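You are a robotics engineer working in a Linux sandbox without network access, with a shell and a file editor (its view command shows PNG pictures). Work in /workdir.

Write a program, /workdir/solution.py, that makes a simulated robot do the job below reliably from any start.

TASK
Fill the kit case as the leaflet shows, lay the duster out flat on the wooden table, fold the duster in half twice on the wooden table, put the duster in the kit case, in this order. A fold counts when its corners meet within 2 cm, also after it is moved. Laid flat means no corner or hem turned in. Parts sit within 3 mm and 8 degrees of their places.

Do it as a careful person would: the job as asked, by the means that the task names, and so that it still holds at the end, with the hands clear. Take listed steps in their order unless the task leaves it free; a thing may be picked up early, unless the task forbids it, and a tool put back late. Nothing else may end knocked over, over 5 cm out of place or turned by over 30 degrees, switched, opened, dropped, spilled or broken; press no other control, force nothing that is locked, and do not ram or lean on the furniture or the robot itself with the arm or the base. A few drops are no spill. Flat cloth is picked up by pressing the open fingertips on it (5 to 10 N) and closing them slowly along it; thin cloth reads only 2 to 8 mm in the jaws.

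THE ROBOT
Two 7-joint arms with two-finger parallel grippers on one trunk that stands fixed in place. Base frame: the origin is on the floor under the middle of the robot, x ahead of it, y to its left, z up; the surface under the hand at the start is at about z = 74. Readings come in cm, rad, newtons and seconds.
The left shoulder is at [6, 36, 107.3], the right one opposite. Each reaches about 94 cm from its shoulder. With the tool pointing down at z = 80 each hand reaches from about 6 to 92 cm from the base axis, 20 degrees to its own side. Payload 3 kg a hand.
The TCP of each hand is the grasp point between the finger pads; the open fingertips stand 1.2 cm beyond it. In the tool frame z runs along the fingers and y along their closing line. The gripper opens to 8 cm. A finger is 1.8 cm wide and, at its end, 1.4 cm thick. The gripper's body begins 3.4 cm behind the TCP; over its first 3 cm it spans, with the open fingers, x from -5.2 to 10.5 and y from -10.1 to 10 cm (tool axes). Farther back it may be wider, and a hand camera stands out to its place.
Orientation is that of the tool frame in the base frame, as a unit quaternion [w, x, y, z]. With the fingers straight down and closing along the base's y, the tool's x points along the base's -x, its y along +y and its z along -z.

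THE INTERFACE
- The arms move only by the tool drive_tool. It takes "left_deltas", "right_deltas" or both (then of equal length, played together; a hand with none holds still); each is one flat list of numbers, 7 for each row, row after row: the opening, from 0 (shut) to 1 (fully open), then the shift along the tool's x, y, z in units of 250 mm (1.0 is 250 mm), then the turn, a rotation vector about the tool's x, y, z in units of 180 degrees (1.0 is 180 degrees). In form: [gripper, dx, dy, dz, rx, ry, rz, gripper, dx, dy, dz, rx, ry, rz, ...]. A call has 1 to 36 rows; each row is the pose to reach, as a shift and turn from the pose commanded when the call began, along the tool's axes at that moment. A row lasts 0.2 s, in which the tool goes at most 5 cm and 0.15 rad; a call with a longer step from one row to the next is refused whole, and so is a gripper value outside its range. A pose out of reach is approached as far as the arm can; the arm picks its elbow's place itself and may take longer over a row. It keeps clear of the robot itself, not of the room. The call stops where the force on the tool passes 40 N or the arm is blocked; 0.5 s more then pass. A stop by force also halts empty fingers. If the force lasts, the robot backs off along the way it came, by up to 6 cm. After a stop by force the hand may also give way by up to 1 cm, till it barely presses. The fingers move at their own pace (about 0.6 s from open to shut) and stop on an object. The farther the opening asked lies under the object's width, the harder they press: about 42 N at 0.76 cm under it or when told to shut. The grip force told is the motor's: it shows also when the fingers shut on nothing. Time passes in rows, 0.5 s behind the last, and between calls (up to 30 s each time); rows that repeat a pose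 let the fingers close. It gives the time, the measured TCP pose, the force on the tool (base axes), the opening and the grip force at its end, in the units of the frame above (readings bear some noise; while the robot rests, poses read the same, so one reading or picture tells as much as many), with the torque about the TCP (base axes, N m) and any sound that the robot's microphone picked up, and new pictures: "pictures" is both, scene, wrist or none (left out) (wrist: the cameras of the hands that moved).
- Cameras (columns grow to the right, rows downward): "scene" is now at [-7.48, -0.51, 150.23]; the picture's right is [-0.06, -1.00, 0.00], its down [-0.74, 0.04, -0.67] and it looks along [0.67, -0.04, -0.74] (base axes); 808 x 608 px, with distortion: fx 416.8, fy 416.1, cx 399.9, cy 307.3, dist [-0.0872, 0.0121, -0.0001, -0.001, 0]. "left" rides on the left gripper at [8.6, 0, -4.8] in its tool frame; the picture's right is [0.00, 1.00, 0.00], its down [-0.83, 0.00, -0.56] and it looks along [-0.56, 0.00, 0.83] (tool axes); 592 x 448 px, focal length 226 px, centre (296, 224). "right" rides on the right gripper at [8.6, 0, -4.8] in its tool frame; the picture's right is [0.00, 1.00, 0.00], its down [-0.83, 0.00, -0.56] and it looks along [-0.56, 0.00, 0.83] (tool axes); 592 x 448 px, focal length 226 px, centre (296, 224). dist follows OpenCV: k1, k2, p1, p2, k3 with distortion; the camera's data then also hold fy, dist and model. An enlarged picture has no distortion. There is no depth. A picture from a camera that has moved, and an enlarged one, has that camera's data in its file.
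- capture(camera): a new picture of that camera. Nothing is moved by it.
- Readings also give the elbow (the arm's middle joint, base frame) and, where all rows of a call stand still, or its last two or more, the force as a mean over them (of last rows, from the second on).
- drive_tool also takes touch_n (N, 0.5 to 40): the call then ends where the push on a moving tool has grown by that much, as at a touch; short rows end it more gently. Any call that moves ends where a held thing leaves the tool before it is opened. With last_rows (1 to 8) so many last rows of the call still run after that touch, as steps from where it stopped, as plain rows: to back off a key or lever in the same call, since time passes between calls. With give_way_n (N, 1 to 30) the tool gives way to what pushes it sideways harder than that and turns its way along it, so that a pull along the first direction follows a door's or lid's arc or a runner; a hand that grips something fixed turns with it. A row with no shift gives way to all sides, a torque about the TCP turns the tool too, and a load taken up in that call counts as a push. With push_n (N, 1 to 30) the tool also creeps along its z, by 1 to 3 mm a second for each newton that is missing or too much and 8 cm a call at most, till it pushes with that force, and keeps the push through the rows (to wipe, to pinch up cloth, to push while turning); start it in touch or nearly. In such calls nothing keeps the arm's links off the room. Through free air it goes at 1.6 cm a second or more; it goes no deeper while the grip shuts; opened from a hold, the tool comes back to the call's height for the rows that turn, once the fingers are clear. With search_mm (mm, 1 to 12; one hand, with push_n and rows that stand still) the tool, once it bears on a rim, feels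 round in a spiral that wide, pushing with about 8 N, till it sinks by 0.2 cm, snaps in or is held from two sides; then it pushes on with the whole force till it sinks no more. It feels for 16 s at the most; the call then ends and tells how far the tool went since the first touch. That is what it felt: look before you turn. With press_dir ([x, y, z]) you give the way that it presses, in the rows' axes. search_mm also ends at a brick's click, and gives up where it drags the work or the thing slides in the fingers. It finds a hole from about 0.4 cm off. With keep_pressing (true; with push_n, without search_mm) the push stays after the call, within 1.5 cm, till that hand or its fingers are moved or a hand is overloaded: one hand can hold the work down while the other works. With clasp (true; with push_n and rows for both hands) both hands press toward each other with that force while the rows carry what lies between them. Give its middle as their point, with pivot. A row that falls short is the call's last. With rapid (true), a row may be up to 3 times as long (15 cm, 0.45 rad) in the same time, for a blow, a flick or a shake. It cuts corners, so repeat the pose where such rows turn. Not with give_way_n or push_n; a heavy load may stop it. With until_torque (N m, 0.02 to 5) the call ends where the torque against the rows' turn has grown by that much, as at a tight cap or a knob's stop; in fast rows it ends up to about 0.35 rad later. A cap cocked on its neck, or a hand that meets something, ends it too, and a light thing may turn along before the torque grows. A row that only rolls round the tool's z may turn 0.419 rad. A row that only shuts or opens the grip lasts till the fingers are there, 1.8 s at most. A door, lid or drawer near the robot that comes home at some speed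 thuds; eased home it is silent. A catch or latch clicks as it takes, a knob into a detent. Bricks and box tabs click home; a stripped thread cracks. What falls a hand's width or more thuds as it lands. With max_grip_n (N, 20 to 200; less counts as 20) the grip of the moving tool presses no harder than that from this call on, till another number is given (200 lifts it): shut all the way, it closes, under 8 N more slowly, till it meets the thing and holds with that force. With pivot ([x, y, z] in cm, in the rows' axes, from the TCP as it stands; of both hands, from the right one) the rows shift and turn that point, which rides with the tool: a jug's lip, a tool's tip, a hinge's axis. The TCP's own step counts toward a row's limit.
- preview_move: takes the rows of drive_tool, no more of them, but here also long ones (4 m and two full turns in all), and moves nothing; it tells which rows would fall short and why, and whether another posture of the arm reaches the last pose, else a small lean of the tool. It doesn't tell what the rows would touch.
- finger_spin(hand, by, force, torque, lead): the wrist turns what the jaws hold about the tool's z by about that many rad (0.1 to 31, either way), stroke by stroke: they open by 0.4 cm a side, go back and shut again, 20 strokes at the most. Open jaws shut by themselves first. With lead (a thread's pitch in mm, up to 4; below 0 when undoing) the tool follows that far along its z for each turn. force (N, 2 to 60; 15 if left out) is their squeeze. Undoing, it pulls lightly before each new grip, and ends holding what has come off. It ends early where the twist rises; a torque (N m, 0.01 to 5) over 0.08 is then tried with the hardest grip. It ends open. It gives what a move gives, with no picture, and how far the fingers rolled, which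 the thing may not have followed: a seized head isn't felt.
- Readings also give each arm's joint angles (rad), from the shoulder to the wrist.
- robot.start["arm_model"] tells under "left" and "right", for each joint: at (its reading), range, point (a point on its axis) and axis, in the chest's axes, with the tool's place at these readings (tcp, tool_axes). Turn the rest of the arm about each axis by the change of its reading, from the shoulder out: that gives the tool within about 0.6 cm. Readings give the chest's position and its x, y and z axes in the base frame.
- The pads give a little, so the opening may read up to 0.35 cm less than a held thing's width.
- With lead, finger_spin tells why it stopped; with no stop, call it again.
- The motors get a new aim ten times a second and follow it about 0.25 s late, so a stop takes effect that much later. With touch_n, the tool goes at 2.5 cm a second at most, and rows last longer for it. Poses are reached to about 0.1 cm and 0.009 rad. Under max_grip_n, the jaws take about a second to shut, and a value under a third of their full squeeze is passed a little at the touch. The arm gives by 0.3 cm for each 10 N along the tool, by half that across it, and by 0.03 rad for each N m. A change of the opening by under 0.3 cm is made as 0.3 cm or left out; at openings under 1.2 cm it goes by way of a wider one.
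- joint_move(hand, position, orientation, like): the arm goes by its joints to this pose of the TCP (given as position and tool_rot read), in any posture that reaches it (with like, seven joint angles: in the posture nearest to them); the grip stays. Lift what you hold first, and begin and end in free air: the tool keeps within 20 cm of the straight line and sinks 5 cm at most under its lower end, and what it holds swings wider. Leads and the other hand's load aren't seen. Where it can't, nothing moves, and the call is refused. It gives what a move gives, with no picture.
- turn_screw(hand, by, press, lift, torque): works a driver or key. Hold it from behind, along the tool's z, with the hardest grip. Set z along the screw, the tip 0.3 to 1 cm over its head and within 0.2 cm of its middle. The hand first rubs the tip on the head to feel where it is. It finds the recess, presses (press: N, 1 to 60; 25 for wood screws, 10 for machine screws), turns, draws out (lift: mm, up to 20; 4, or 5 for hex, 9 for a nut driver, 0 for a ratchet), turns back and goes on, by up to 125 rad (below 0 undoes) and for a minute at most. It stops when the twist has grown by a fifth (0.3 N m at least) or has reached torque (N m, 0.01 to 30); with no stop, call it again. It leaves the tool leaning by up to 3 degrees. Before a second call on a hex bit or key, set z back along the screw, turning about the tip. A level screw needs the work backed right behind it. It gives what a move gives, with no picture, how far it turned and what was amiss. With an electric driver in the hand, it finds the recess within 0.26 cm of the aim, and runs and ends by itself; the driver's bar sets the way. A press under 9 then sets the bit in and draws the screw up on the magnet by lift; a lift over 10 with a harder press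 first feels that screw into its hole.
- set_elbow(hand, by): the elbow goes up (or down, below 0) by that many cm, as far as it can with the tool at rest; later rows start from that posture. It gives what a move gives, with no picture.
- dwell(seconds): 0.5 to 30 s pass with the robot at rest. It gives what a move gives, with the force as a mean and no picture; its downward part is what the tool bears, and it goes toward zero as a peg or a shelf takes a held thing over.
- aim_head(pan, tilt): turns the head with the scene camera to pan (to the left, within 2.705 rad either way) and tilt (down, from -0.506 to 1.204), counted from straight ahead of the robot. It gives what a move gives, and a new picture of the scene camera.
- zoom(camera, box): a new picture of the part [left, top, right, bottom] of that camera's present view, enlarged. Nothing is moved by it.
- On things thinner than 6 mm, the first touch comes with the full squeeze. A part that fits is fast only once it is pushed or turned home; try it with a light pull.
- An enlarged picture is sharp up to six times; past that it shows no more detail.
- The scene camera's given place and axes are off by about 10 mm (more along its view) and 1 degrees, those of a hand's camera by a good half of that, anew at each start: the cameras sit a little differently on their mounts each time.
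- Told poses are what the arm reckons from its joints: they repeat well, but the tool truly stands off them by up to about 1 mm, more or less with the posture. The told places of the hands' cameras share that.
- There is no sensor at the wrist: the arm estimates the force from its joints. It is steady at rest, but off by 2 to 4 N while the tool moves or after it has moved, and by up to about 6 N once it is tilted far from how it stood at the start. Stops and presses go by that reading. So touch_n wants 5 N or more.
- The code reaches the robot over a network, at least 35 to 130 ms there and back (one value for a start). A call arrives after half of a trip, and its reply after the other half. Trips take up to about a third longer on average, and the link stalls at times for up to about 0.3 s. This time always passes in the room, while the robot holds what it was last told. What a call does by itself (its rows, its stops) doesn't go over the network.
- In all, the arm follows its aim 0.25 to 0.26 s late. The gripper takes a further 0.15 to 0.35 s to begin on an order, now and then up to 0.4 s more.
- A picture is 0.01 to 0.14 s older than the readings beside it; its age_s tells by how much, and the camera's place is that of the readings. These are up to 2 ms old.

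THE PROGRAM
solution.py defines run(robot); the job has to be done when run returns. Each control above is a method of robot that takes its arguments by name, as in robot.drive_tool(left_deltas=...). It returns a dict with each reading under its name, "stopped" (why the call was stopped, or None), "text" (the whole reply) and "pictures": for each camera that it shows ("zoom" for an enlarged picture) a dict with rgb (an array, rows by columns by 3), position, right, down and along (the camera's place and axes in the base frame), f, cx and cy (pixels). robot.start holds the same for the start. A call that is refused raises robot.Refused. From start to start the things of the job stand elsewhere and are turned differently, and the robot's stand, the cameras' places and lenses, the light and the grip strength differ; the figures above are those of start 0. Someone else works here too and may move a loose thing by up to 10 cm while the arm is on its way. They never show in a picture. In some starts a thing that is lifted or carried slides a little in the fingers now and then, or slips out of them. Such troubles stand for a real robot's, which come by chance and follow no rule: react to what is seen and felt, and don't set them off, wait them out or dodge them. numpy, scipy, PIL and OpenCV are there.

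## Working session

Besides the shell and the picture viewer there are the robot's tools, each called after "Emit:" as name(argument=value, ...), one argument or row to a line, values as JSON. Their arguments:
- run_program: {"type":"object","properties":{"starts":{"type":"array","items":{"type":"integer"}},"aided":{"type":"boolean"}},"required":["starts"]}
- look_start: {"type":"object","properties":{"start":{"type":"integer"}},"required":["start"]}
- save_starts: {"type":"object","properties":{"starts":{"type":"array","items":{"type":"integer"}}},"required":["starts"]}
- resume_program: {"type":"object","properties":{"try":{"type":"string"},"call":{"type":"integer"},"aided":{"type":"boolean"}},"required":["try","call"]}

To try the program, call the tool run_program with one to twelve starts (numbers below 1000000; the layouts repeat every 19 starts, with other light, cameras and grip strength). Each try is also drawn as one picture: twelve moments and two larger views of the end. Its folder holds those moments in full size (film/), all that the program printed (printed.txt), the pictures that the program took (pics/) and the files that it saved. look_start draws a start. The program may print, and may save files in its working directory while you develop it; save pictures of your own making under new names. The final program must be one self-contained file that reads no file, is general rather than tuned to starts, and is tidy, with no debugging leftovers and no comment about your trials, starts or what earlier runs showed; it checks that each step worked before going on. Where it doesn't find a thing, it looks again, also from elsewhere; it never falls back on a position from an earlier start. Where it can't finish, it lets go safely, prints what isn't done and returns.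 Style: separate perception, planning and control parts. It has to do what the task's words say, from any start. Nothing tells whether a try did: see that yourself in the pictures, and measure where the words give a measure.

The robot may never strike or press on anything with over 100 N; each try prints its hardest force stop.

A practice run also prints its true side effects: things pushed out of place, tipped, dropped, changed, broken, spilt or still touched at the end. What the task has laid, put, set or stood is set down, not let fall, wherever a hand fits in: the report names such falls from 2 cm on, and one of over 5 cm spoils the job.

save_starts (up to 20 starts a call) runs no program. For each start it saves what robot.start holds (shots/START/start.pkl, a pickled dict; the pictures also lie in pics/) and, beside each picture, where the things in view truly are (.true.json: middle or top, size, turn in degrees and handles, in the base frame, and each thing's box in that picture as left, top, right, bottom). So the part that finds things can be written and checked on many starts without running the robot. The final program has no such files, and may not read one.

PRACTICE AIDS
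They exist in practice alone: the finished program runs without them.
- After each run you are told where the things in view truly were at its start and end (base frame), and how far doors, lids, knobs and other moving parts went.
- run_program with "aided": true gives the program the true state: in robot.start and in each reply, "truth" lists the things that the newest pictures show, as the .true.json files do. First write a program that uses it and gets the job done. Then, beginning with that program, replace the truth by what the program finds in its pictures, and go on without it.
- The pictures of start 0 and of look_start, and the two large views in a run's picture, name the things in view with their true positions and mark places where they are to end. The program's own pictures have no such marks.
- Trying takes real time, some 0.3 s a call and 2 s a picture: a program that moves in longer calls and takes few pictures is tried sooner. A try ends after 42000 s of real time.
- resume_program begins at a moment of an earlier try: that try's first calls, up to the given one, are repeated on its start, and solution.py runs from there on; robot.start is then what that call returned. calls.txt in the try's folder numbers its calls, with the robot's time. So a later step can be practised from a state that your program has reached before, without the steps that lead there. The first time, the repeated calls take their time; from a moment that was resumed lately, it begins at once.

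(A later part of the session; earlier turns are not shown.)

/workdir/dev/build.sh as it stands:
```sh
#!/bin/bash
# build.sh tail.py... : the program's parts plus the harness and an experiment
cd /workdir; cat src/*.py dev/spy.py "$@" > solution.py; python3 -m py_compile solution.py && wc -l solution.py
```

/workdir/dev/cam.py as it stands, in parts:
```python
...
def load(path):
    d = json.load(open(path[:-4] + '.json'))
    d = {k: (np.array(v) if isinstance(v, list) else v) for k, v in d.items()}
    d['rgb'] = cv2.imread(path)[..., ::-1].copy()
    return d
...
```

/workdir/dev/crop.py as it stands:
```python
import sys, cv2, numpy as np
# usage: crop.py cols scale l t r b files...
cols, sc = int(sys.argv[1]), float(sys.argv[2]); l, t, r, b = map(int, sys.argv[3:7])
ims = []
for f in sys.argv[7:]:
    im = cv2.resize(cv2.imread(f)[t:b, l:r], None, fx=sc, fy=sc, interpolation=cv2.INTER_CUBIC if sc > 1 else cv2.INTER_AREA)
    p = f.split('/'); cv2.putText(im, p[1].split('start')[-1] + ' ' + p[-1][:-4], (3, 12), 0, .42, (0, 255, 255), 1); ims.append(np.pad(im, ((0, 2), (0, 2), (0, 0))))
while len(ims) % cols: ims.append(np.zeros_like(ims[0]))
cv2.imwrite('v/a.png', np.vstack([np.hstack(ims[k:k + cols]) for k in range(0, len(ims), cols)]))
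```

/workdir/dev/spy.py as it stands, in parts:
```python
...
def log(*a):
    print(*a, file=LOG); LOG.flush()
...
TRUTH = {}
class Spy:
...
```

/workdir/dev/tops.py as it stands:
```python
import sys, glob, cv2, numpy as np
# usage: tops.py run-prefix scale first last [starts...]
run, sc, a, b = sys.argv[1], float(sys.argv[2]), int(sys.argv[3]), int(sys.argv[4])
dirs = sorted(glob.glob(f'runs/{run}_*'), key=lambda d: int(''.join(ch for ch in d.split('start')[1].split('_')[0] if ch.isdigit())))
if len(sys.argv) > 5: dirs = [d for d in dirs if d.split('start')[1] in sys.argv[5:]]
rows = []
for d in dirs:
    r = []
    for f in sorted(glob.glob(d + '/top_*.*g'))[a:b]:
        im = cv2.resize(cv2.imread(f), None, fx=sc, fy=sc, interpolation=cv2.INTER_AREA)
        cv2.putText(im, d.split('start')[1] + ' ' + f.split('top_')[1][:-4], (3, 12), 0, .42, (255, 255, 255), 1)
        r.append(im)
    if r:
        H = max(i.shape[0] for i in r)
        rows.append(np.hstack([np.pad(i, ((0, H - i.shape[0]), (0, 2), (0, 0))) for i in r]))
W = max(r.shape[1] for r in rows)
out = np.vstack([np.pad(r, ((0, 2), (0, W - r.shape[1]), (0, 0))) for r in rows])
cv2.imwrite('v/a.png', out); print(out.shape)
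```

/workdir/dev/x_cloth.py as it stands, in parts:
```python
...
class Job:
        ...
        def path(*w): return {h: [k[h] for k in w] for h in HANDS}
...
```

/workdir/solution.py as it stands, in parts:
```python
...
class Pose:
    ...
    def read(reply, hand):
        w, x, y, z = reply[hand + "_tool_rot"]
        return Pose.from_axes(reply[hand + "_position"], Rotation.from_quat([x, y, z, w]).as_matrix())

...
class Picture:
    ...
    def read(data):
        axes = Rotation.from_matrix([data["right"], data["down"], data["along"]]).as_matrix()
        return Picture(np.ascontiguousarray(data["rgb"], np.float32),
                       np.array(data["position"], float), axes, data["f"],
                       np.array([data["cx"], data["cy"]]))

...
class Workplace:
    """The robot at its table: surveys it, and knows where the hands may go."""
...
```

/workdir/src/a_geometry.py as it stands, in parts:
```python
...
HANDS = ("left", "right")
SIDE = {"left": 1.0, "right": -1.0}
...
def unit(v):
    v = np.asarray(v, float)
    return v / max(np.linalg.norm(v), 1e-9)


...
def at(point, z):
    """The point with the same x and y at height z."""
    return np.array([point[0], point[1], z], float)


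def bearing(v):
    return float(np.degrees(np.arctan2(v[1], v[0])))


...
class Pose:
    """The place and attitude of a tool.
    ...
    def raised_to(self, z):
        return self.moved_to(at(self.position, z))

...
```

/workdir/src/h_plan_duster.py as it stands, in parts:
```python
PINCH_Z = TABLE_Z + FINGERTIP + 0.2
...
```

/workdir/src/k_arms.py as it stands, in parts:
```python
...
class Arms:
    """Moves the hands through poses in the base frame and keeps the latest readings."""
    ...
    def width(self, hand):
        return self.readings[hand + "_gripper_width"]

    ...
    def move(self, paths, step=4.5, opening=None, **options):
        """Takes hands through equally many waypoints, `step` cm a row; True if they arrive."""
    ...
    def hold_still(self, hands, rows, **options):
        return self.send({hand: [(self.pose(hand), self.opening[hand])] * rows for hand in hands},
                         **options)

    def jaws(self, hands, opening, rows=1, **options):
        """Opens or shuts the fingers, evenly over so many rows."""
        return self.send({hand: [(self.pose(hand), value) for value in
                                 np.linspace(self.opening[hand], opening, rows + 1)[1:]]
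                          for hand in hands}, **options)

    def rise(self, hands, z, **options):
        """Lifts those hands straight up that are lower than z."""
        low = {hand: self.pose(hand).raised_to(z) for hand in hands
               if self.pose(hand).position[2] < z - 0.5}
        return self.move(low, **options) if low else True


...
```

Emit:
run_program(
  starts=[0,1,2,3,5,7,9,15,16,17],
  aided=true,
)

```text
start 0: the program ran to its end; ended at 196 s after 97 calls; force stops 0; side effects: none; picture: runs/008_start0/film.png
truly, at the start (base frame, cm): contact fluid bottle middle [50.6, -56.9, 78.3], turned -3.0 degrees; swab tube middle [69.2, -50.6, 78.3], turned 2.0 degrees; polish tin middle [42.2, -56.1, 76.8], turned 97.0 degrees; dust brush middle [64.4, -53.1, 77.8], turned -86.0 degrees; cleaning cartridge middle [83.7, -44.5, 77.3], turned -151.0 degrees; duster middle [63.3, 26.4, 76.1], its own corners [[58.1, 19.7, 74.2], [51.3, 28.1, 74.8], [67.1, 22.5, 79.4], [64.8, 20.5, 74.1]], 21% lying open; wooden table top [70.0, -6.5, 74.0], turned 90.0 degrees; kit case top [50.7, -34.0, 74.4], turned 90.0 degrees; leaflet middle [87.5, -15.6, 87.3], turned -93.0 degrees; kit case middle [55.0, -34.0, 76.0], turned -90.0 degrees
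truly, at the end (base frame, cm): contact fluid bottle middle [50.6, -56.9, 78.3], turned -3.0 degrees; swab tube middle [69.2, -50.6, 78.3], turned 2.0 degrees; polish tin middle [42.2, -56.1, 76.8], turned 97.0 degrees; dust brush middle [64.4, -53.1, 77.8], turned -86.0 degrees; cleaning cartridge middle [83.7, -44.5, 77.3], turned -151.0 degrees; duster middle [50.5, 3.8, 74.2], its own corners [[37.0, 18.3, 74.1], [68.6, 18.7, 74.1], [64.7, -14.5, 74.2], [32.9, -10.0, 75.2]], 95% lying open; wooden table top [70.0, -6.5, 74.0], turned 90.0 degrees; kit case top [50.7, -34.0, 74.4], turned 90.0 degrees; kit case middle [55.0, -34.0, 76.0], turned -90.0 degrees

start 1: the program ran to its end; ended at 342 s after 148 calls; force stops 0; side effects: none; picture: runs/008_start1/film.png
truly, at the start (base frame, cm): contact fluid bottle middle [61.5, -61.2, 78.3], turned -57.0 degrees; swab tube middle [52.5, -67.8, 78.3], turned -130.0 degrees; polish tin middle [45.0, -66.7, 76.8], turned 165.0 degrees; dust brush middle [52.0, -62.2, 77.8], turned -112.0 degrees; cleaning cartridge middle [63.4, -66.7, 77.3], turned -12.0 degrees; duster middle [62.5, 19.4, 76.2], its own corners [[62.4, 13.8, 74.1], [51.6, 16.0, 74.1], [65.2, 17.0, 79.5], [71.6, 14.5, 74.1]], 21% lying open; wooden table top [70.0, -16.5, 74.0], turned 90.0 degrees; kit case top [50.7, -44.0, 74.4], turned 90.0 degrees
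truly, at the end (base frame, cm): contact fluid bottle middle [61.5, -61.2, 78.3], turned -57.0 degrees; swab tube middle [52.5, -67.8, 78.3], turned -130.0 degrees; polish tin middle [45.0, -66.7, 76.8], turned 165.0 degrees; dust brush middle [52.0, -62.2, 77.8], turned -112.0 degrees; cleaning cartridge middle [63.4, -66.7, 77.3], turned -12.0 degrees; duster middle [49.8, 3.5, 74.5], its own corners [[68.1, -10.5, 74.1], [56.3, 15.6, 74.1], [39.0, 17.4, 74.3], [42.6, -9.9, 74.2]], 75% lying open; wooden table top [70.0, -16.5, 74.0], turned 90.0 degrees; kit case top [50.7, -44.0, 74.4], turned 90.0 degrees; kit case middle [55.0, -44.0, 76.0], turned -90.0 degrees; grey supply plug middle [56.0, 50.9, 74.6], turned -180.0 degrees; grey supply plug middle [66.0, 48.9, 74.6], turned -180.0 degrees

start 2: the program ran to its end; ended at 305 s after 142 calls; force stops 3, the hardest at 78 N; side effects: none; picture: runs/008_start2/film.png
truly, at the start (base frame, cm): contact fluid bottle middle [45.0, -57.0, 78.3], turned -132.0 degrees; swab tube middle [70.4, -60.9, 78.3], turned -67.0 degrees; polish tin middle [76.8, -51.9, 76.8], turned -117.0 degrees; dust brush middle [58.1, -61.4, 77.8], turned -55.0 degrees; cleaning cartridge middle [45.8, -64.0, 77.3], turned -150.0 degrees; duster middle [53.9, 13.9, 76.3], its own corners [[52.9, 7.3, 74.1], [42.3, 11.8, 74.1], [56.3, 11.0, 80.0], [65.8, 10.7, 74.1]], 21% lying open; wooden table top [65.0, -11.5, 74.0], turned 90.0 degrees; kit case top [45.7, -39.0, 74.4], turned 90.0 degrees; leaflet middle [78.6, -15.1, 87.3], turned -84.0 degrees; kit case middle [50.0, -39.0, 76.0], turned -90.0 degrees
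truly, at the end (base frame, cm): contact fluid bottle middle [45.0, -57.0, 78.3], turned -132.0 degrees; swab tube middle [70.4, -60.9, 78.3], turned -67.0 degrees; polish tin middle [76.8, -51.9, 76.8], turned -117.0 degrees; dust brush middle [58.1, -61.4, 77.8], turned -55.0 degrees; cleaning cartridge middle [45.8, -64.0, 77.3], turned -150.0 degrees; duster middle [42.1, 0.6, 74.3], its own corners [[33.9, 17.4, 74.2], [56.1, 15.9, 74.1], [57.3, -16.8, 74.1], [38.4, -13.2, 74.6]], 80% lying open; wooden table top [65.0, -11.5, 74.0], turned 90.0 degrees; kit case top [45.7, -39.0, 74.4], turned 90.0 degrees; kit case middle [50.0, -39.0, 76.0], turned -90.0 degrees; leaflet middle [78.6, -15.1, 87.3], turned -84.0 degrees

start 3: the program ran to its end; ended at 322 s after 135 calls; force stops 0; side effects: none; picture: runs/008_start3/film.png
truly, at the start (base frame, cm): contact fluid bottle middle [63.5, -51.5, 78.3], turned -150.0 degrees; swab tube middle [58.4, -43.5, 78.3], turned -45.0 degrees; polish tin middle [91.9, -31.8, 76.8], turned -74.0 degrees; dust brush middle [57.1, -49.9, 77.8], turned -62.0 degrees; cleaning cartridge middle [48.5, -53.0, 77.3], turned 149.0 degrees; duster middle [61.0, 26.1, 76.1], its own corners [[58.7, 19.7, 74.1], [49.6, 27.2, 74.1], [65.3, 23.2, 79.4], [67.6, 18.2, 74.1]], 22% lying open; wooden table top [75.0, -1.5, 74.0], turned 90.0 degrees; kit case top [55.7, -29.0, 74.4], turned 90.0 degrees; kit case middle [60.0, -29.0, 76.0], turned -90.0 degrees
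truly, at the end (base frame, cm): contact fluid bottle middle [63.5, -51.5, 78.3], turned -150.0 degrees; swab tube middle [58.4, -43.5, 78.3], turned -45.0 degrees; dust brush middle [57.1, -49.9, 77.8], turned -62.0 degrees; cleaning cartridge middle [48.5, -53.0, 77.3], turned 149.0 degrees; duster middle [53.3, 8.3, 74.3], its own corners [[45.1, 23.1, 75.0], [61.6, 24.5, 74.1], [62.8, -7.9, 74.1], [45.4, -7.5, 74.5]], 73% lying open; wooden table top [75.0, -1.5, 74.0], turned 90.0 degrees; kit case top [55.7, -29.0, 74.4], turned 90.0 degrees; kit case middle [60.0, -29.0, 76.0], turned -90.0 degrees

start 5: the program ran to its end; ended at 320 s after 145 calls; force stops 0; side effects: none; picture: runs/008_start5/film.png
truly, at the start (base frame, cm): contact fluid bottle middle [42.9, -75.0, 78.3], turned 29.0 degrees; swab tube middle [37.5, -67.2, 78.3], turned -101.0 degrees; polish tin middle [79.7, -67.6, 76.8], turned -94.0 degrees; dust brush middle [48.9, -69.4, 77.8], turned -101.0 degrees; cleaning cartridge middle [69.4, -71.5, 77.3], turned -70.0 degrees; duster middle [59.5, 15.6, 76.4], its own corners [[56.2, 10.4, 74.1], [48.2, 18.0, 74.1], [62.5, 12.9, 80.1], [63.0, 8.5, 74.1]], 20% lying open; wooden table top [65.0, -21.5, 74.0], turned 90.0 degrees; kit case top [45.7, -49.0, 74.4], turned 90.0 degrees
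truly, at the end (base frame, cm): contact fluid bottle middle [42.9, -75.0, 78.3], turned 29.0 degrees; swab tube middle [37.5, -67.2, 78.3], turned -101.0 degrees; polish tin middle [79.7, -67.6, 76.8], turned -94.0 degrees; dust brush middle [48.9, -69.4, 77.8], turned -101.0 degrees; cleaning cartridge middle [69.4, -71.5, 77.3], turned -70.0 degrees; duster middle [45.5, -0.4, 74.2], its own corners [[37.7, 17.7, 74.3], [59.4, 9.1, 74.1], [57.4, -20.1, 74.5], [38.9, -13.2, 74.4]], 83% lying open; wooden table top [65.0, -21.5, 74.0], turned 90.0 degrees; kit case top [45.7, -49.0, 74.4], turned 90.0 degrees; grey supply plug middle [51.0, 45.9, 74.6], turned -180.0 degrees; grey supply plug middle [61.0, 43.9, 74.6], turned -180.0 degrees; kit case middle [50.0, -49.0, 76.0], turned -90.0 degrees

start 7: the program ran to its end; ended at 144 s after 76 calls; force stops 0; side effects: none; picture: runs/008_start7/film.png
truly, at the start (base frame, cm): contact fluid bottle middle [87.7, -38.9, 78.3], turned 146.0 degrees; swab tube middle [84.2, -49.2, 78.3], turned 1.0 degrees; polish tin middle [84.4, -56.4, 76.8], turned 124.0 degrees; dust brush middle [65.5, -50.1, 77.8], turned -85.0 degrees; cleaning cartridge middle [68.4, -58.9, 77.3], turned -150.0 degrees; duster middle [76.7, 29.7, 76.1], its own corners [[73.7, 25.4, 74.1], [65.5, 32.1, 74.1], [76.0, 27.1, 79.3], [83.0, 18.0, 74.1]], 24% lying open; wooden table top [80.0, -6.5, 74.0], turned 90.0 degrees; kit case top [60.7, -34.0, 74.4], turned 90.0 degrees; kit case middle [65.0, -34.0, 76.0], turned -90.0 degrees
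truly, at the end (base frame, cm): contact fluid bottle middle [87.7, -38.9, 78.3], turned 146.0 degrees; swab tube middle [84.2, -49.2, 78.3], turned 1.0 degrees; polish tin middle [84.4, -56.4, 76.8], turned 124.0 degrees; dust brush middle [65.5, -50.1, 77.8], turned -85.0 degrees; cleaning cartridge middle [68.4, -58.9, 77.3], turned -150.0 degrees; duster middle [64.5, 23.9, 75.2], its own corners [[69.6, 37.1, 74.4], [45.4, 25.4, 75.4], [73.4, 29.8, 74.1], [65.1, 20.0, 74.1]], 37% lying open; wooden table top [80.0, -6.5, 74.0], turned 90.0 degrees; kit case top [60.7, -34.0, 74.4], turned 90.0 degrees; leaflet middle [99.6, -8.0, 87.3], turned -87.0 degrees

start 9: the program ran to its end; ended at 313 s after 147 calls; force stops 0; side effects: none; picture: runs/008_start9/film.png
truly, at the start (base frame, cm): contact fluid bottle middle [84.0, -58.7, 78.3], turned 156.0 degrees; swab tube middle [80.0, -47.0, 78.3], turned -41.0 degrees; polish tin middle [80.8, -40.2, 76.8], turned -7.0 degrees; dust brush middle [71.0, -48.4, 77.8], turned -66.0 degrees; cleaning cartridge middle [54.0, -55.4, 77.3], turned 122.0 degrees; duster middle [62.0, 27.8, 76.2], its own corners [[60.0, 21.7, 74.1], [50.9, 27.5, 74.5], [62.5, 25.3, 80.5], [67.3, 19.5, 74.1]], 22% lying open; wooden table top [75.0, -6.5, 74.0], turned 90.0 degrees; kit case top [55.7, -34.0, 74.4], turned 90.0 degrees; kit case middle [60.0, -34.0, 76.0], turned -90.0 degrees
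truly, at the end (base frame, cm): contact fluid bottle middle [84.0, -58.7, 78.3], turned 156.0 degrees; swab tube middle [80.0, -47.0, 78.3], turned -41.0 degrees; polish tin middle [80.8, -40.2, 76.8], turned -7.0 degrees; dust brush middle [71.0, -48.4, 77.8], turned -66.0 degrees; cleaning cartridge middle [54.0, -55.4, 77.3], turned 122.0 degrees; duster middle [52.4, 4.9, 74.3], its own corners [[60.1, 22.4, 74.1], [42.1, 16.7, 74.2], [47.2, -12.5, 74.8], [62.9, -7.8, 74.5]], 69% lying open; wooden table top [75.0, -6.5, 74.0], turned 90.0 degrees; kit case top [55.7, -34.0, 74.4], turned 90.0 degrees; kit case middle [60.0, -34.0, 76.0], turned -90.0 degrees

start 15: the program ran to its end; ended at 162 s after 87 calls; force stops 1, the hardest at 78 N; side effects: none; picture: runs/008_start15/film.png
truly, at the start (base frame, cm): contact fluid bottle middle [69.9, -41.8, 78.3], turned 125.0 degrees; swab tube middle [64.2, -39.6, 78.3], turned 54.0 degrees; polish tin middle [51.5, -57.0, 76.8], turned -15.0 degrees; dust brush middle [43.1, -51.0, 77.8], turned -65.0 degrees; cleaning cartridge middle [33.4, -51.1, 77.3], turned -24.0 degrees; duster middle [54.4, 27.2, 76.1], its own corners [[51.0, 23.1, 74.1], [42.4, 29.6, 74.1], [59.0, 24.9, 78.6], [62.6, 19.3, 74.1]], 23% lying open; wooden table top [60.0, -6.5, 74.0], turned 90.0 degrees; kit case top [40.7, -34.0, 74.4], turned 90.0 degrees; leaflet middle [75.6, -5.7, 87.3], turned -80.0 degrees; kit case middle [45.0, -34.0, 76.0], turned -90.0 degrees
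truly, at the end (base frame, cm): contact fluid bottle middle [69.9, -41.8, 78.3], turned 125.0 degrees; swab tube middle [64.2, -39.6, 78.3], turned 54.0 degrees; polish tin middle [51.5, -57.0, 76.8], turned -15.0 degrees; dust brush middle [43.1, -51.0, 77.8], turned -65.0 degrees; cleaning cartridge middle [33.4, -51.1, 77.3], turned -24.0 degrees; duster middle [30.5, 3.7, 73.4], its own corners [[34.2, -1.0, 74.1], [24.0, 23.9, 68.1], [49.7, 11.8, 74.1], [35.6, -18.1, 74.9]], 66% lying open; wooden table top [60.0, -6.5, 74.0], turned 90.0 degrees; kit case top [40.7, -34.0, 74.4], turned 90.0 degrees; kit case middle [45.0, -34.0, 76.0], turned -90.0 degrees; leaflet middle [75.6, -5.7, 87.3], turned -80.0 degrees

start 16: the program ran to its end; ended at 327 s after 140 calls; force stops 0; side effects: none; picture: runs/008_start16/film.png
truly, at the start (base frame, cm): contact fluid bottle middle [83.6, -40.5, 78.3], turned -100.0 degrees; swab tube middle [46.1, -43.6, 78.3], turned 40.0 degrees; polish tin middle [54.3, -47.1, 76.8], turned 168.0 degrees; dust brush middle [68.1, -48.1, 77.8], turned -103.0 degrees; cleaning cartridge middle [74.4, -47.0, 77.3], turned 115.0 degrees; duster middle [71.9, 30.1, 76.1], its own corners [[67.4, 23.7, 74.1], [60.6, 33.3, 74.2], [73.3, 26.1, 78.4], [75.6, 23.8, 74.1]], 22% lying open; wooden table top [75.0, -1.5, 74.0], turned 90.0 degrees; kit case top [55.7, -29.0, 74.4], turned 90.0 degrees; kit case middle [60.0, -29.0, 76.0], turned -90.0 degrees
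truly, at the end (base frame, cm): contact fluid bottle middle [83.6, -40.5, 78.3], turned -100.0 degrees; swab tube middle [46.1, -43.6, 78.3], turned 40.0 degrees; polish tin middle [54.3, -47.1, 76.8], turned 168.0 degrees; dust brush middle [68.1, -48.1, 77.8], turned -103.0 degrees; cleaning cartridge middle [74.4, -47.0, 77.3], turned 115.0 degrees; duster middle [57.2, 9.9, 74.2], its own corners [[75.4, -5.0, 74.1], [70.9, 27.0, 76.8], [39.9, 24.1, 74.1], [43.9, -5.7, 75.4]], 95% lying open; wooden table top [75.0, -1.5, 74.0], turned 90.0 degrees; kit case top [55.7, -29.0, 74.4], turned 90.0 degrees; kit case middle [60.0, -29.0, 76.0], turned -90.0 degrees

start 17: the program ran to its end; ended at 317 s after 153 calls; force stops 1, the hardest at 40 N; side effects: none; picture: runs/008_start17/film.png
truly, at the start (base frame, cm): contact fluid bottle middle [73.6, -58.9, 78.3], turned -154.0 degrees; swab tube middle [33.0, -59.4, 78.3], turned 47.0 degrees; polish tin middle [33.5, -68.2, 76.8], turned 140.0 degrees; dust brush middle [49.1, -58.5, 77.8], turned -70.0 degrees; cleaning cartridge middle [65.1, -61.2, 77.3], turned -3.0 degrees; duster middle [48.2, 10.9, 76.3], its own corners [[45.2, 5.5, 74.1], [37.6, 14.9, 74.1], [50.2, 7.6, 79.2], [53.1, 1.0, 74.5]], 20% lying open; wooden table top [60.0, -16.5, 74.0], turned 90.0 degrees; kit case top [40.7, -44.0, 74.4], turned 90.0 degrees; kit case middle [45.0, -44.0, 76.0], turned -90.0 degrees; leaflet middle [78.8, -23.6, 87.3], turned -99.0 degrees
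truly, at the end (base frame, cm): contact fluid bottle middle [73.6, -58.9, 78.3], turned -154.0 degrees; swab tube middle [33.0, -59.4, 78.3], turned 47.0 degrees; polish tin middle [33.5, -68.2, 76.8], turned 140.0 degrees; dust brush middle [49.1, -58.5, 77.8], turned -70.0 degrees; cleaning cartridge middle [65.1, -61.2, 77.3], turned -3.0 degrees; duster middle [38.3, -3.4, 74.3], its own corners [[48.2, -24.5, 74.1], [55.1, 5.9, 74.1], [26.0, 16.5, 74.9], [32.1, -13.2, 74.2]], 82% lying open; wooden table top [60.0, -16.5, 74.0], turned 90.0 degrees; kit case top [40.7, -44.0, 74.4], turned 90.0 degrees; kit case middle [45.0, -44.0, 76.0], turned -90.0 degrees; grey supply plug middle [46.0, 50.9, 74.6], turned -180.0 degrees; grey supply plug middle [56.0, 48.9, 74.6], turned -180.0 degrees
```

```bash
cd /workdir; grep -h -B2 "passed its limit" runs/008_*/log.txt | cut -c1-260; for s in 0 1 2 3 5 7 9 15 16 17; do echo "== $s $(grep VARIANT runs/008_start$s/log.txt | cut -c9-70) $(grep -h "^LOOK" runs/008_start$s/log.txt | awk '{printf "%s:%s/%s ", $3, $9, $11}')"; done; python3 dev/tops.py 008 0.45 1 8 0 1 2 3 5 16
```

```text
   #53 t=110.3 r2 {'push_n': 4} l [28.34 22.53 75.56] a=[-19   0   0] F=[ 1 -3  3] w=0.19 | r [ 28.34 -15.19  75.96] a=[121   0   0] F=[-1  3  4] w=0.19 
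   #54 t=116.7 r3 {'push_n': 4} l [28.25 22.59 75.25] a=[-19   0   0] F=[ 0 -1  3] w=5.02 | r [ 28.2  -15.28  75.57] a=[121   0   0] F=[-2  0  0] w=5.0 
   #55 t=118.3 r2  l [28.25 22.59 75.25] a=[-19   0   0] F=[ 2 -2  1] w=5.05 | r [ 28.21 -15.29  75.62] a=[121   0   0] F=[-1  1  0] w=5.0 STOP in row 1 (left hand): the force on the tool passed its limit at 78 N (the readings are from 
--
   #10 t=11.6 r10  l [ 34.01  39.98 112.01] a=[0 0 0] F=[ 0  1 -1] w=8.01 | r [ 50.61 -46.81 100.04] a=[70 10  0] F=[1 1 2] w=8.01 
   #13 t=16.7 r21  l [ 34.03  39.99 111.98] a=[0 0 0] F=[ 1 -1 -2] w=8.01 | r [ 50.77 -41.85  99.97] a=[-80  10   0] F=[1 0 1] w=8.01 
   #16 t=21.0 r15  l [ 43.6  -18.02 104.84] a=[-27   1   0] F=[-1  1 -1] w=8.01 | r [ 35.66 -36.58 110.8 ] a=[-8  0  0] F=[1 1 1] w=8.01 STOP in row 15 (right hand): the force on the tool passed its limit at 40 N (the readings are fro
--
   #72 t=130.8 r2  l [31.72 17.72 76.03] a=[15  0  0] F=[-1 -1 -1] w=4.01 
   #73 t=132.2 r4 {'push_n': 8.0} l [31.79 17.65 75.44] a=[15  0  0] F=[-1 -2  3] w=4.01 
   #74 t=133.2 r3 {'push_n': 8.0} l [31.76 17.67 75.42] a=[15  0  0] F=[-2  1  5] w=2.55 STOP in row 1 (left hand): the force on the tool passed its limit at 78 N (the readings are from 
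--
   #105 t=220.3 r2  l [31.24 15.77 76.06] a=[1 0 0] F=[ 0 -2 -2] w=2.58 | r [ 32.2  -14.82  76.13] a=[1 0 0] F=[ 1 -1  1] w=2.62 
   #106 t=221.7 r4 {'push_n': 6.0} l [31.29 15.71 75.51] a=[1 0 0] F=[2 0 1] w=2.58 | r [ 32.24 -14.81  75.8 ] a=[1 0 0] F=[0 1 2] w=2.62 
   #107 t=222.5 r3 {'push_n': 6.0} l [31.24 15.7  75.48] a=[1 0 0] F=[ 0 -1  2] w=1.6 | r [ 32.19 -14.78  75.76] a=[1 0 0] F=[-1  0  0] w=1.63 STOP in row 1 (left hand): the force on the tool passed its limit at 48 N (the readings are from 
--
   #126 t=271.0 r2  l [50.63  0.18 76.19] a=[-31   0   0] F=[ 0 -1  0] w=4.01 | r [ 37.23 -20.31  76.2 ] a=[119   0   0] F=[ 0 -1  0] w=4.01 
   #127 t=272.4 r4 {'push_n': 8.0} l [50.71  0.12 75.39] a=[-31   0   0] F=[-3  1 14] w=4.01 | r [ 37.19 -20.39  75.4 ] a=[119   0   0] F=[0 0 2] w=4.01 
   #128 t=277.5 r3 {'push_n': 8.0} l [50.76  0.21 75.43] a=[-31   0   0] F=[-2 -2 -1] w=0.24 | r [ 37.22 -20.41  75.48] a=[119   0   0] F=[1 0 1] w=0.0 STOP in row 3 (right hand): the force on the tool passed its limit at 53 N (the readings are from
== 0 {'closing': 'perp', 'release': 'press', 'fold': 2} table 35.20 x:211/17.1 drag:357/14.2 aq:458/9.0 hem:1040/2.7 fold1:1044/2.6 fold2:1045/2.7 
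== 1 {'closing': 'perp', 'release': 'press', 'fold': 2} table 35.20 x:207/16.8 drag:370/13.1 aq:553/9.0 hem:861/9.0 hem:770/6.1 hem:624/11.1 
== 2 {'closing': 'par', 'release': 'press', 'fold': 1} table 30.100 x:213/17.2 drag:452/14.1 aq:470/13.4 drag:379/15.6 aq:507/14.2 hem:560/9.0 
== 3 {'closing': 'diag', 'release': 'press', 'fold': 3} table 40.00 x:216/17.3 drag:473/14.1 aq:638/9.0 hem:861/6.1 hem:901/4.5 hem:916/4.5 
== 5 {'closing': 'perp', 'release': 'open', 'fold': 0} table 30.100 x:201/15.3 drag:311/15.3 aq:511/9.0 hem:888/4.9 hem:879/4.7 hem:1054/3.3 
== 7 {'closing': 'perp', 'release': 'open', 'fold': 1} table 45.100 x:246/16.4 drag:351/13.4 aq:390/15.4 hem:390/15.3 hem:390/15.2 hem:390/15.3 
== 9 {'closing': 'diag', 'release': 'open', 'fold': 2} table 40.000 x:220/15.9 drag:334/17.0 aq:534/9.0 hem:565/9.0 hem:881/3.3 hem:814/5.5 
== 15 {'closing': 'perp', 'release': 'press', 'fold': 2} table 25.00 x:230/15.4 drag:593/16.2 aq:377/9.0 drag:648/9.0 aq:639/9.0 hem:616/9.0 
== 16 {'closing': 'perp', 'release': 'press', 'fold': 0} table 40.00 x:232/15.1 drag:388/16.7 aq:648/9.0 hem:749/9.0 hem:877/5.8 hem:826/7.5 
== 17 {'closing': 'perp', 'release': 'press', 'fold': 2} table 25.00 x:209/17.0 drag:329/16.0 aq:830/9.0 hem:832/5.4 hem:789/4.9 hem:840/5.2 
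(1134, 945, 3)
```

View /workdir/v/a.png

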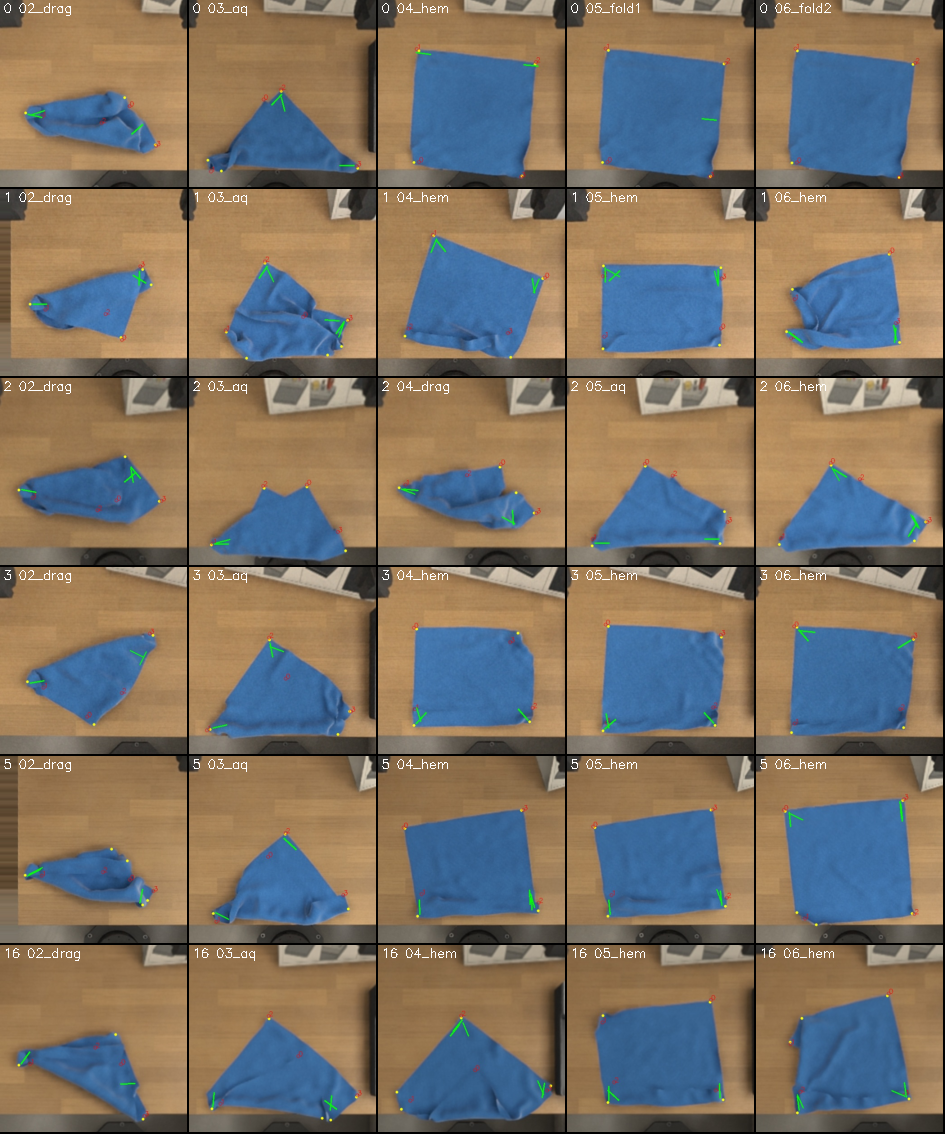

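```bash
cd /workdir && grep -h "^PINCH" runs/008_*/log.txt | python3 -c "
import sys,re,collections
C=collections.Counter()
for l in sys.stdin:
    m=re.match(r'PINCH (\w+) (\(.*\)) \{\} (.*)',l); w=eval(m[3])
    for v in w.values(): C[m[1],m[2],'ok' if .08<v<1.5 else 'empty' if v<=.08 else 'open']+=1
for k in sorted(C): print(k,C[k])"; grep -A32 "LOOK 3 " runs/008_start0/log.txt | cut -c1-200; grep -A12 "LOOK 4 " runs/008_start7/log.txt | cut -c1-250
```

```text
('aq', '()', 'empty') 11
('aq', '()', 'ok') 11
('aq', '()', 'open') 2
('aq', '(4.0, 8.0)', 'empty') 1
('aq', '(4.0, 8.0)', 'ok') 10
('aq', '(4.0, 8.0)', 'open') 2
('aq', '(5.5, 8.0)', 'ok') 1
('aq', '(5.5, 8.0)', 'open') 2
('drag', '()', 'empty') 1
('drag', '()', 'ok') 11
('drag', '(4.0, 8.0)', 'ok') 1
('fold1', '(2.4,)', 'empty') 2
('fold2', '(3.0,)', 'empty') 1
('hem', '()', 'empty') 36
('hem', '()', 'ok') 18
('hem', '()', 'open') 12
('hem', '(4.0, 8.0)', 'empty') 11
('hem', '(4.0, 8.0)', 'ok') 25
('hem', '(4.0, 8.0)', 'open') 12
('hem', '(5.5, 8.0)', 'empty') 2
('hem', '(5.5, 8.0)', 'ok') 9
('hem', '(5.5, 8.0)', 'open') 12
LOOK 3 aq t 108.2 call 59 area 458 short 9.0 ([[54.5, 5.8, 74.1], [34.5, 20.5, 75.5], [57.3, 1.0, 74.7], [36.0, -20.0, 76.1]], 0.43, 77.1)
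  hems [(np.float64(4.0), array([ 35.4, -20.3]), array([56.7,  0.9])), (7.5, array([56.7,  0.9]), array([37.6, 21.3])), (np.float64(13.1), array([56.7,  0.9]), array([34.6, 17.6]))]
   #60 t=114.1 r25  l [54.56  2.21 78.96] a=[-135    0    0] F=[-3 -1  3] w=2.55 | r [ 35.9  -17.23  78.94] a=[0 0 0] F=[0 0 0] w=2.62 
   #61 t=115.1 r2  l [54.38  2.18 76.1 ] a=[-135    0    0] F=[-2 -3  0] w=2.55 | r [ 36.21 -17.48  76.14] a=[0 0 0] F=[0 0 2] w=2.62 
   #62 t=116.5 r4 {'push_n': 6.0} l [54.49  2.19 75.46] a=[-135    0    0] F=[-3 -2  8] w=2.58 | r [ 36.19 -17.46  75.63] a=[0 0 0] F=[-1 -1  2] w=2.62 
   #63 t=118.7 r3 {'push_n': 6.0} l [54.5   2.19 75.48] a=[-135    0    0] F=[-4 -4  7] w=0.0 | r [ 36.17 -17.41  75.47] a=[0 0 0] F=[-1  1  4] w=0.29 
   #64 t=119.6 r1  l [54.37  2.18 76.35] a=[-135    0    0] F=[0 1 2] w=0.0 | r [ 36.18 -17.48  76.3 ] a=[0 0 0] F=[ 1  0 -1] w=0.29 
PINCH hem () {} {'left': 0.0, 'right': 0.29}
   #65 t=120.6 r2  l [54.44  2.24 80.89] a=[-135    0    0] F=[-3 -2 -1] w=4.0 
   #66 t=123.2 r10  l [53.19  0.39 79.05] a=[-75   0   0] F=[-1 -1  4] w=4.0 
   #67 t=124.2 r2  l [53.24  0.48 76.09] a=[-75   0   0] F=[-1 -1 -1] w=4.0 
   #68 t=125.6 r4 {'push_n': 8.0} l [53.25  0.47 75.46] a=[-75   0   0] F=[-2 -2  4] w=4.0 
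   #69 t=128.6 r3 {'push_n': 8.0} l [53.14  0.35 75.45] a=[-75   0   0] F=[-2 -4  8] w=0.11 
   #70 t=129.4 r1  l [53.21  0.53 76.04] a=[-75   0   0] F=[ 0 -2  1] w=0.11 
PINCH hem (4.0, 8.0) {} {'left': 0.11}
   #71 t=133.7 r15  l [ 59.15  15.45 109.06] a=[-32   0   0] F=[-2  1  0] w=0.11 | r [ 59.07  -8.03 108.84] a=[43  0  0] F=[ 1 -1  0] w=0.29 
   #72 t=135.2 r14 {'touch_n': 6} l [ 59.06  16.34 109.01] a=[-32   0   0] F=[ 0 -4  2] w=0.11 | r [ 59.09  -8.99 108.93] a=[44  0  0] F=[0 3 0] w=0.29 STOP in row 4 (left hand): the force on the tool
   #73 t=143.0 r36  l [39.85 16.32 76.73] a=[-32   0   0] F=[-2 -3  0] w=0.11 | r [39.55 -8.79 76.82] a=[43  0  0] F=[1 2 0] w=0.29 
   #74 t=143.8 r1  l [38.17 16.24 75.62] a=[-32   0   0] F=[-2 -1  3] w=0.11 | r [38.21 -8.56 75.64] a=[43  0  0] F=[2 0 3] w=0.29 
   #75 t=144.8 r2 {'push_n': 4} l [38.18 16.23 75.58] a=[-32   0   0] F=[-2  0  2] w=0.11 | r [38.23 -8.55 75.66] a=[43  0  0] F=[2 0 3] w=0.29 
   #76 t=151.3 r3 {'push_n': 4} l [38.17 16.25 75.46] a=[-32   0   0] F=[-2 -2  3] w=4.98 | r [38.28 -8.54 75.47] a=[43  0  0] F=[0 1 2] w=4.96 
   #77 t=153.1 r2  l [38.35 16.27 81.91] a=[-32   0   0] F=[-2  0  1] w=4.99 | r [38.34 -8.57 81.88] a=[43  0  0] F=[0 0 0] w=4.96 
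   #78 t=154.8 r2  l [38.28 16.23 87.98] a=[-32   0   0] F=[-2 -1  2] w=4.99 | r [38.38 -8.51 88.02] a=[43  0  0] F=[1 0 0] w=4.96 
   #79 t=158.0 r9  l [ 50.32   3.97 115.98] a=[ 0 20  0] F=[0 0 0] w=8.0 | r [ 39.16 -38.3  109.93] a=[0 0 0] F=[ 0  1 -1] w=7.96 
LOOK 4 hem t 158.0 call 80 area 1040 short 2.7 ([[37.1, 18.3, 74.1], [68.5, 18.9, 74.1], [64.9, -14.2, 74.3], [33.0, -10.0, 75.2]], 0.95, 75.6)
  hems [(np.float64(1.8), array([ 64.2, -13.9]), array([68. , 18.3])), (np.float64(3.1), array([ 33.2, -10.3]), array([ 64.2, -13.9])), (np.float64(5.4), array([68. , 18.3]), array([37.1, 19.7]))]
   #81 t=161.7 r14  l [67.19 17.07 78.9 ] a=[-6 -8  0] F=[-4  0  2] w=2.35 | r [ 64.13 -12.84  79.09] a=[-7 -8  0] F=[0 0 1] w=2.38 
   #82 t=162.7 r2  l [67.29 17.14 76.12] a=[-7 -8  0] F=[-2 -2 -1] w=2.35 | r [ 63.93 -12.79  76.11] a=[-7 -8  0] F=[0 0 1] w=2.38 
   #83 t=164.0 r4 {'push_n': 6.0} l [67.39 17.12 75.46] a=[-7 -8  0] F=[-3 -1  5] w=2.35 | r [ 64.03 -12.79  75.51] a=[-7 -8  0] F=[ 0 -1  3] w=2.37 
   #84 t=170.6 r3 {'push_n': 6.0} l [67.4  17.08 75.47] a=[-7 -8  0] F=[-1 -2  6] w=0.0 | r [ 64.05 -12.79  75.48] a=[-6 -8  0] F=[0 0 6] w=0.0 
   #85 t=171.6 r1  l [67.36 17.08 76.3 ] a=[-7 -8  0] F=[-1 -2  3] w=0.0 | r [ 64.   -12.8   76.27] a=[-6 -8  0] F=[1 0 0] w=0.0 
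PINCH fold1 (2.4,) {} {'right': 0.0, 'left': 0.0}
   #86 t=172.8 r3  l [67.38 17.04 88.01] a=[-7 -8  0] F=[-1 -1  0] w=0.0 | r [ 64.1  -12.87  88.02] a=[-6 -8  0] F=[ 1 -2  0] w=0.0 
LOOK 4 hem t 113.2 call 60 area 390 short 15.3 ([[69.6, 37.1, 74.4], [45.4, 25.4, 75.4], [73.4, 29.8, 74.1], [65.1, 20.0, 74.1]], 0.37, 78.8)
  hems [(np.float64(7.4), array([46. , 24.9]), array([73.1, 13.8])), (np.float64(11.4), array([76.8, 28.6]), array([46. , 24.9])), (np.float64(16.7), array([46. , 24.9]), array([76.8, 28.6]))]
   #61 t=117.2 r19  l [72.63 16.37 98.34] a=[-48   1   0] F=[1 0 2] w=2.6 | r [48.94 19.57 98.34] a=[87  0  0] F=[0 0 1] w=2.64  right hand out of reach, approached as far as the arm can: row 13 (row 13: the arm would meet the other arm; short by 1.8
PINCH hem () {} {'left': 2.6, 'right': 2.64}
   #62 t=118.5 r11  l [72.76 16.42 98.18] a=[-49   1   0] F=[1 0 2] w=4.0 | r [49.01 19.97 98.21] a=[90  0  0] F=[0 0 0] w=4.03  right hand out of reach, approached as far as the arm can: row 1 (row 1: the arm would meet the other arm; short by 0.7 c
PINCH hem (4.0, 8.0) {} {'left': 4.0, 'right': 4.03}
   #63 t=119.4 r10  l [72.77 16.47 98.16] a=[-49   1   0] F=[1 0 1] w=5.5 | r [49.01 19.99 98.19] a=[90  0  0] F=[0 0 0] w=5.52 STOP in row 2 (left hand): the arm was blocked (arm near the other arm); the commanded pose is no
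PINCH hem (5.5, 8.0) {} {'left': 5.5, 'right': 5.52}
   #64 t=120.6 r1  l [72.75 16.42 98.18] a=[-49   1   0] F=[1 0 1] w=3.5 | r [49.01 19.97 98.2 ] a=[90  0  0] F=[1 0 0] w=3.52 
   #65 t=123.9 r13  l [ 60.11  25.29 115.98] a=[ 0 20  0] F=[1 0 1] w=8.01 | r [ 49.04 -25.02 110.04] a=[0 0 0] F=[0 2 0] w=8.01 
LOOK 5 hem t 123.9 call 66 area 390 short 15.2 ([[69.6, 37.1, 74.4], [45.4, 25.4, 75.4], [73.4, 29.8, 74.1], [65.1, 20.0, 74.1]], 0.37, 78.8)
  hems [(np.float64(7.5), array([46.1, 24.7]), array([73.1, 13.8])), (np.float64(11.5), array([76.8, 28.7]), array([46.1, 24.7])), (np.float64(16.9), array([46.1, 24.7]), array([76.8, 28.7]))]
   #67 t=127.6 r19  l [72.51 16.33 98.33] a=[-49   2   0] F=[0 1 2] w=2.64 | r [48.84 19.65 98.36] a=[88  0  0] F=[ 0 -2  0] w=2.57  right hand out of reach, approached as far as the arm can: row 13 (row 13: the arm would meet the other arm; short by
```

```bash
cd /workdir
cat > dev/resume.py <<'E'
def resumed(robot, source, look='look04'):
    """Workplace and work rebuilt from an earlier run's files."""
    robot = Spy(robot); place = Workplace(robot); D = pickle.load(open(f'/workdir/runs/{source}/{look}.pkl', 'rb')) if os.path.exists(f'/workdir/runs/{source}/{look}.pkl') else None
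    log('files visible', D is not None)
    return robot, place, D
E
python3 - <<'E'
import pickle, glob
exec(''.join(open(f).read() for f in sorted(glob.glob('/workdir/src/*.py'))))
D=pickle.load(open('/workdir/runs/008_start0/look04.pkl','rb')); print(D['table'], D['truth'])
M=pickle.load(open('/workdir/dev/mounts.pkl','rb')); print(M['runs/007_start0/data.pkl'])
E
sed -n 78,82p runs/008_start0/calls.txt; cat runs/008_start0/printed.txt
```

```text
{'found': np.True_, 'front': np.float64(35.20000000000006), 'back': np.float64(104.50000000000023), 'right': np.float64(-63.10000000000035), 'left': np.float64(50.59999999999857), 'leaflet': array([[ 76.50163015, -36.34505225],
       [ 78.69974031,   5.59738821]])} {'name': 'duster', 'centre': [50.6, 3.8, 74.2], 'corners': [[33.0, -10.0, 75.2], [64.9, -14.2, 74.3], [68.5, 18.9, 74.1], [36.7, 20.0, 74.1]], 'top_z': 75.6, 'own_corners': [[37.1, 18.3, 74.1], [68.5, 18.9, 74.1], [64.9, -14.2, 74.3], [33.0, -10.0, 75.2]], 'lies_open': 0.95}
(array([ 0.56728172,  0.37905849,  0.08740636,  0.00920185,  0.00680513,
       -0.00662312]), array([ 1.50223166e-01,  3.25754945e-01, -5.88198569e-01, -3.31144505e-03,
       -3.50887963e-04, -2.64918821e-03]), array([ 54.89752362, -34.04209376]))
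78 154.8 s drive_tool
79 158.0 s drive_tool
80 158.1 s capture
81 161.7 s drive_tool
82 162.7 s drive_tool
```

```bash
cd /workdir && cat > dev/g1.py <<'E'
def run(robot):
    robot = Spy(robot); arms = Arms(robot); n = 0
    def snap(h, tag):
        rgb = robot.zoom(camera=h, box=[186, 200, 406, 366])['pictures']['zoom']['rgb']
        cv2.imwrite(f'top_{n:02d}_{tag}.jpg', rgb[..., ::-1])
    arms.move({'left': Pose((50, 35, 100)), 'right': Pose((50, -30, 100))})
    trials = [  # hem inset, outer face from side hem, opening, push, rows
        (1.0, 1.2, 2.6, 6, 3), (1.0, 1.2, 3.3, 6, 3), (1.0, 1.2, 4.0, 6, 3), (1.0, -.3, 3.0, 6, 3), (1.0, -.3, 4.0, 6, 3), (1.0, 1.2, 2.6, 9, 8)]
    for hem_in, face, opening, push, rows in trials:
        for h in HANDS:
            robot.capture(camera='scene'); C = np.array(TRUTH['duster']['own_corners'])[:, :2]
            c, o, near = (C[1], C[2], C[0]) if h == 'left' else (C[2], C[1], C[3])
            u, v = unit(o - c), unit(near - c); n += 1
            P = Pose(at(c + u * (face + opening / 2) + v * hem_in, PINCH_Z), bearing(-v))
            arms.move({h: P.raised_to(79)}, opening=opening); arms.move({h: P.raised_to(76)}, step=1.5)
            arms.hold_still([h], 4, push_n=push)
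            arms.jaws([h], opening / 2, max(rows // 2, 1), push_n=push); snap(h, 'half')
            arms.jaws([h], 0, rows - rows // 2, push_n=push); snap(h, 'shut'); w = arms.width(h)
            arms.jaws([h], opening + 1, 2, push_n=4); arms.rise([h], 80); snap(h, 'open')
            C2 = np.array(TRUTH['duster']['own_corners'])
            log('TRIAL', n, h, (hem_in, face, opening, push, rows), 'w', w, 'corner moved', C2[1 if h == 'left' else 2] - at(c, 74))
            arms.move({h: Pose((55, SIDE[h] * 30, 90))})
E
dev/build.sh dev/g1.py
```

```text
1144 solution.py
```

Emit:
resume_program(
  try="008_start0",
  call=80,
  aided=true,
)

```text
start 0: the program ran to its end; ended at 359 s after 145 calls; force stops 0; side effects: none; picture: runs/009_start0/film.png
truly, at the start (base frame, cm): contact fluid bottle middle [50.6, -56.9, 78.3], turned -3.0 degrees; swab tube middle [69.2, -50.6, 78.3], turned 2.0 degrees; polish tin middle [42.2, -56.1, 76.8], turned 97.0 degrees; dust brush middle [64.4, -53.1, 77.8], turned -86.0 degrees; cleaning cartridge middle [83.7, -44.5, 77.3], turned -151.0 degrees; duster middle [63.3, 26.4, 76.1], its own corners [[58.1, 19.7, 74.2], [51.3, 28.1, 74.8], [67.1, 22.5, 79.4], [64.8, 20.5, 74.1]], 21% lying open; wooden table top [70.0, -6.5, 74.0], turned 90.0 degrees; kit case top [50.7, -34.0, 74.4], turned 90.0 degrees; leaflet middle [87.5, -15.6, 87.3], turned -93.0 degrees; kit case middle [55.0, -34.0, 76.0], turned -90.0 degrees
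truly, at the end (base frame, cm): contact fluid bottle middle [50.6, -56.9, 78.3], turned -3.0 degrees; swab tube middle [69.2, -50.6, 78.3], turned 2.0 degrees; polish tin middle [42.2, -56.1, 76.8], turned 97.0 degrees; dust brush middle [64.4, -53.1, 77.8], turned -86.0 degrees; cleaning cartridge middle [83.7, -44.5, 77.3], turned -151.0 degrees; duster middle [52.6, 5.0, 74.2], its own corners [[38.4, 19.7, 74.1], [70.7, 17.8, 74.1], [67.9, -12.7, 74.4], [35.3, -9.7, 75.1]], 95% lying open; wooden table top [70.0, -6.5, 74.0], turned 90.0 degrees; kit case top [50.7, -34.0, 74.4], turned 90.0 degrees; kit case middle [55.0, -34.0, 76.0], turned -90.0 degrees; grey supply plug middle [66.0, 58.9, 74.6], turned 180.0 degrees; grey supply plug middle [56.0, 60.9, 74.6], turned 180.0 degrees; leaflet middle [87.5, -15.6, 87.3], turned -93.0 degrees; white phono plug middle [61.0, 69.9, 74.6], turned 180.0 degrees
```

```bash
cd /workdir; d=$(ls -d runs/009*); echo $d; grep "^TRIAL\|STOP" $d/log.txt | cut -c1-200; python3 dev/crop.py 6 0.33 0 0 592 448 $(for i in 01 02 03 04 05 06 07 08 09 10 11 12; do echo $d/top_${i}_half.jpg $d/top_${i}_shut.jpg $d/top_${i}_open.jpg; done)
```

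```text
runs/009_start0
TRIAL 1 left (1.0, 1.2, 2.6, 6, 3) w 0.0 corner moved [ 0.2 -0.1  0.1]
TRIAL 2 right (1.0, 1.2, 2.6, 6, 3) w 0.0 corner moved [ 0.  -0.1  0.2]
TRIAL 3 left (1.0, 1.2, 3.3, 6, 3) w 0.0 corner moved [0.1 0.5 0.1]
TRIAL 4 right (1.0, 1.2, 3.3, 6, 3) w 0.0 corner moved [0.1 0.7 0.2]
TRIAL 5 left (1.0, 1.2, 4.0, 6, 3) w 0.29 corner moved [0.  0.5 0.2]
TRIAL 6 right (1.0, 1.2, 4.0, 6, 3) w 0.24 corner moved [0.4 0.6 0.2]
TRIAL 7 left (1.0, -0.3, 3.0, 6, 3) w 0.0 corner moved [0.6 0.1 0.2]
TRIAL 8 right (1.0, -0.3, 3.0, 6, 3) w 0.0 corner moved [0.1 0.1 0.2]
TRIAL 9 left (1.0, -0.3, 4.0, 6, 3) w 0.29 corner moved [ 0.4 -0.9  0.4]
TRIAL 10 right (1.0, -0.3, 4.0, 6, 3) w 0.43 corner moved [0.3 1.1 0.5]
TRIAL 11 left (1.0, 1.2, 2.6, 9, 8) w 0.0 corner moved [ 0.2 -0.8  0.1]
TRIAL 12 right (1.0, 1.2, 2.6, 9, 8) w 0.0 corner moved [-0.2 -1.5  0.4]
```

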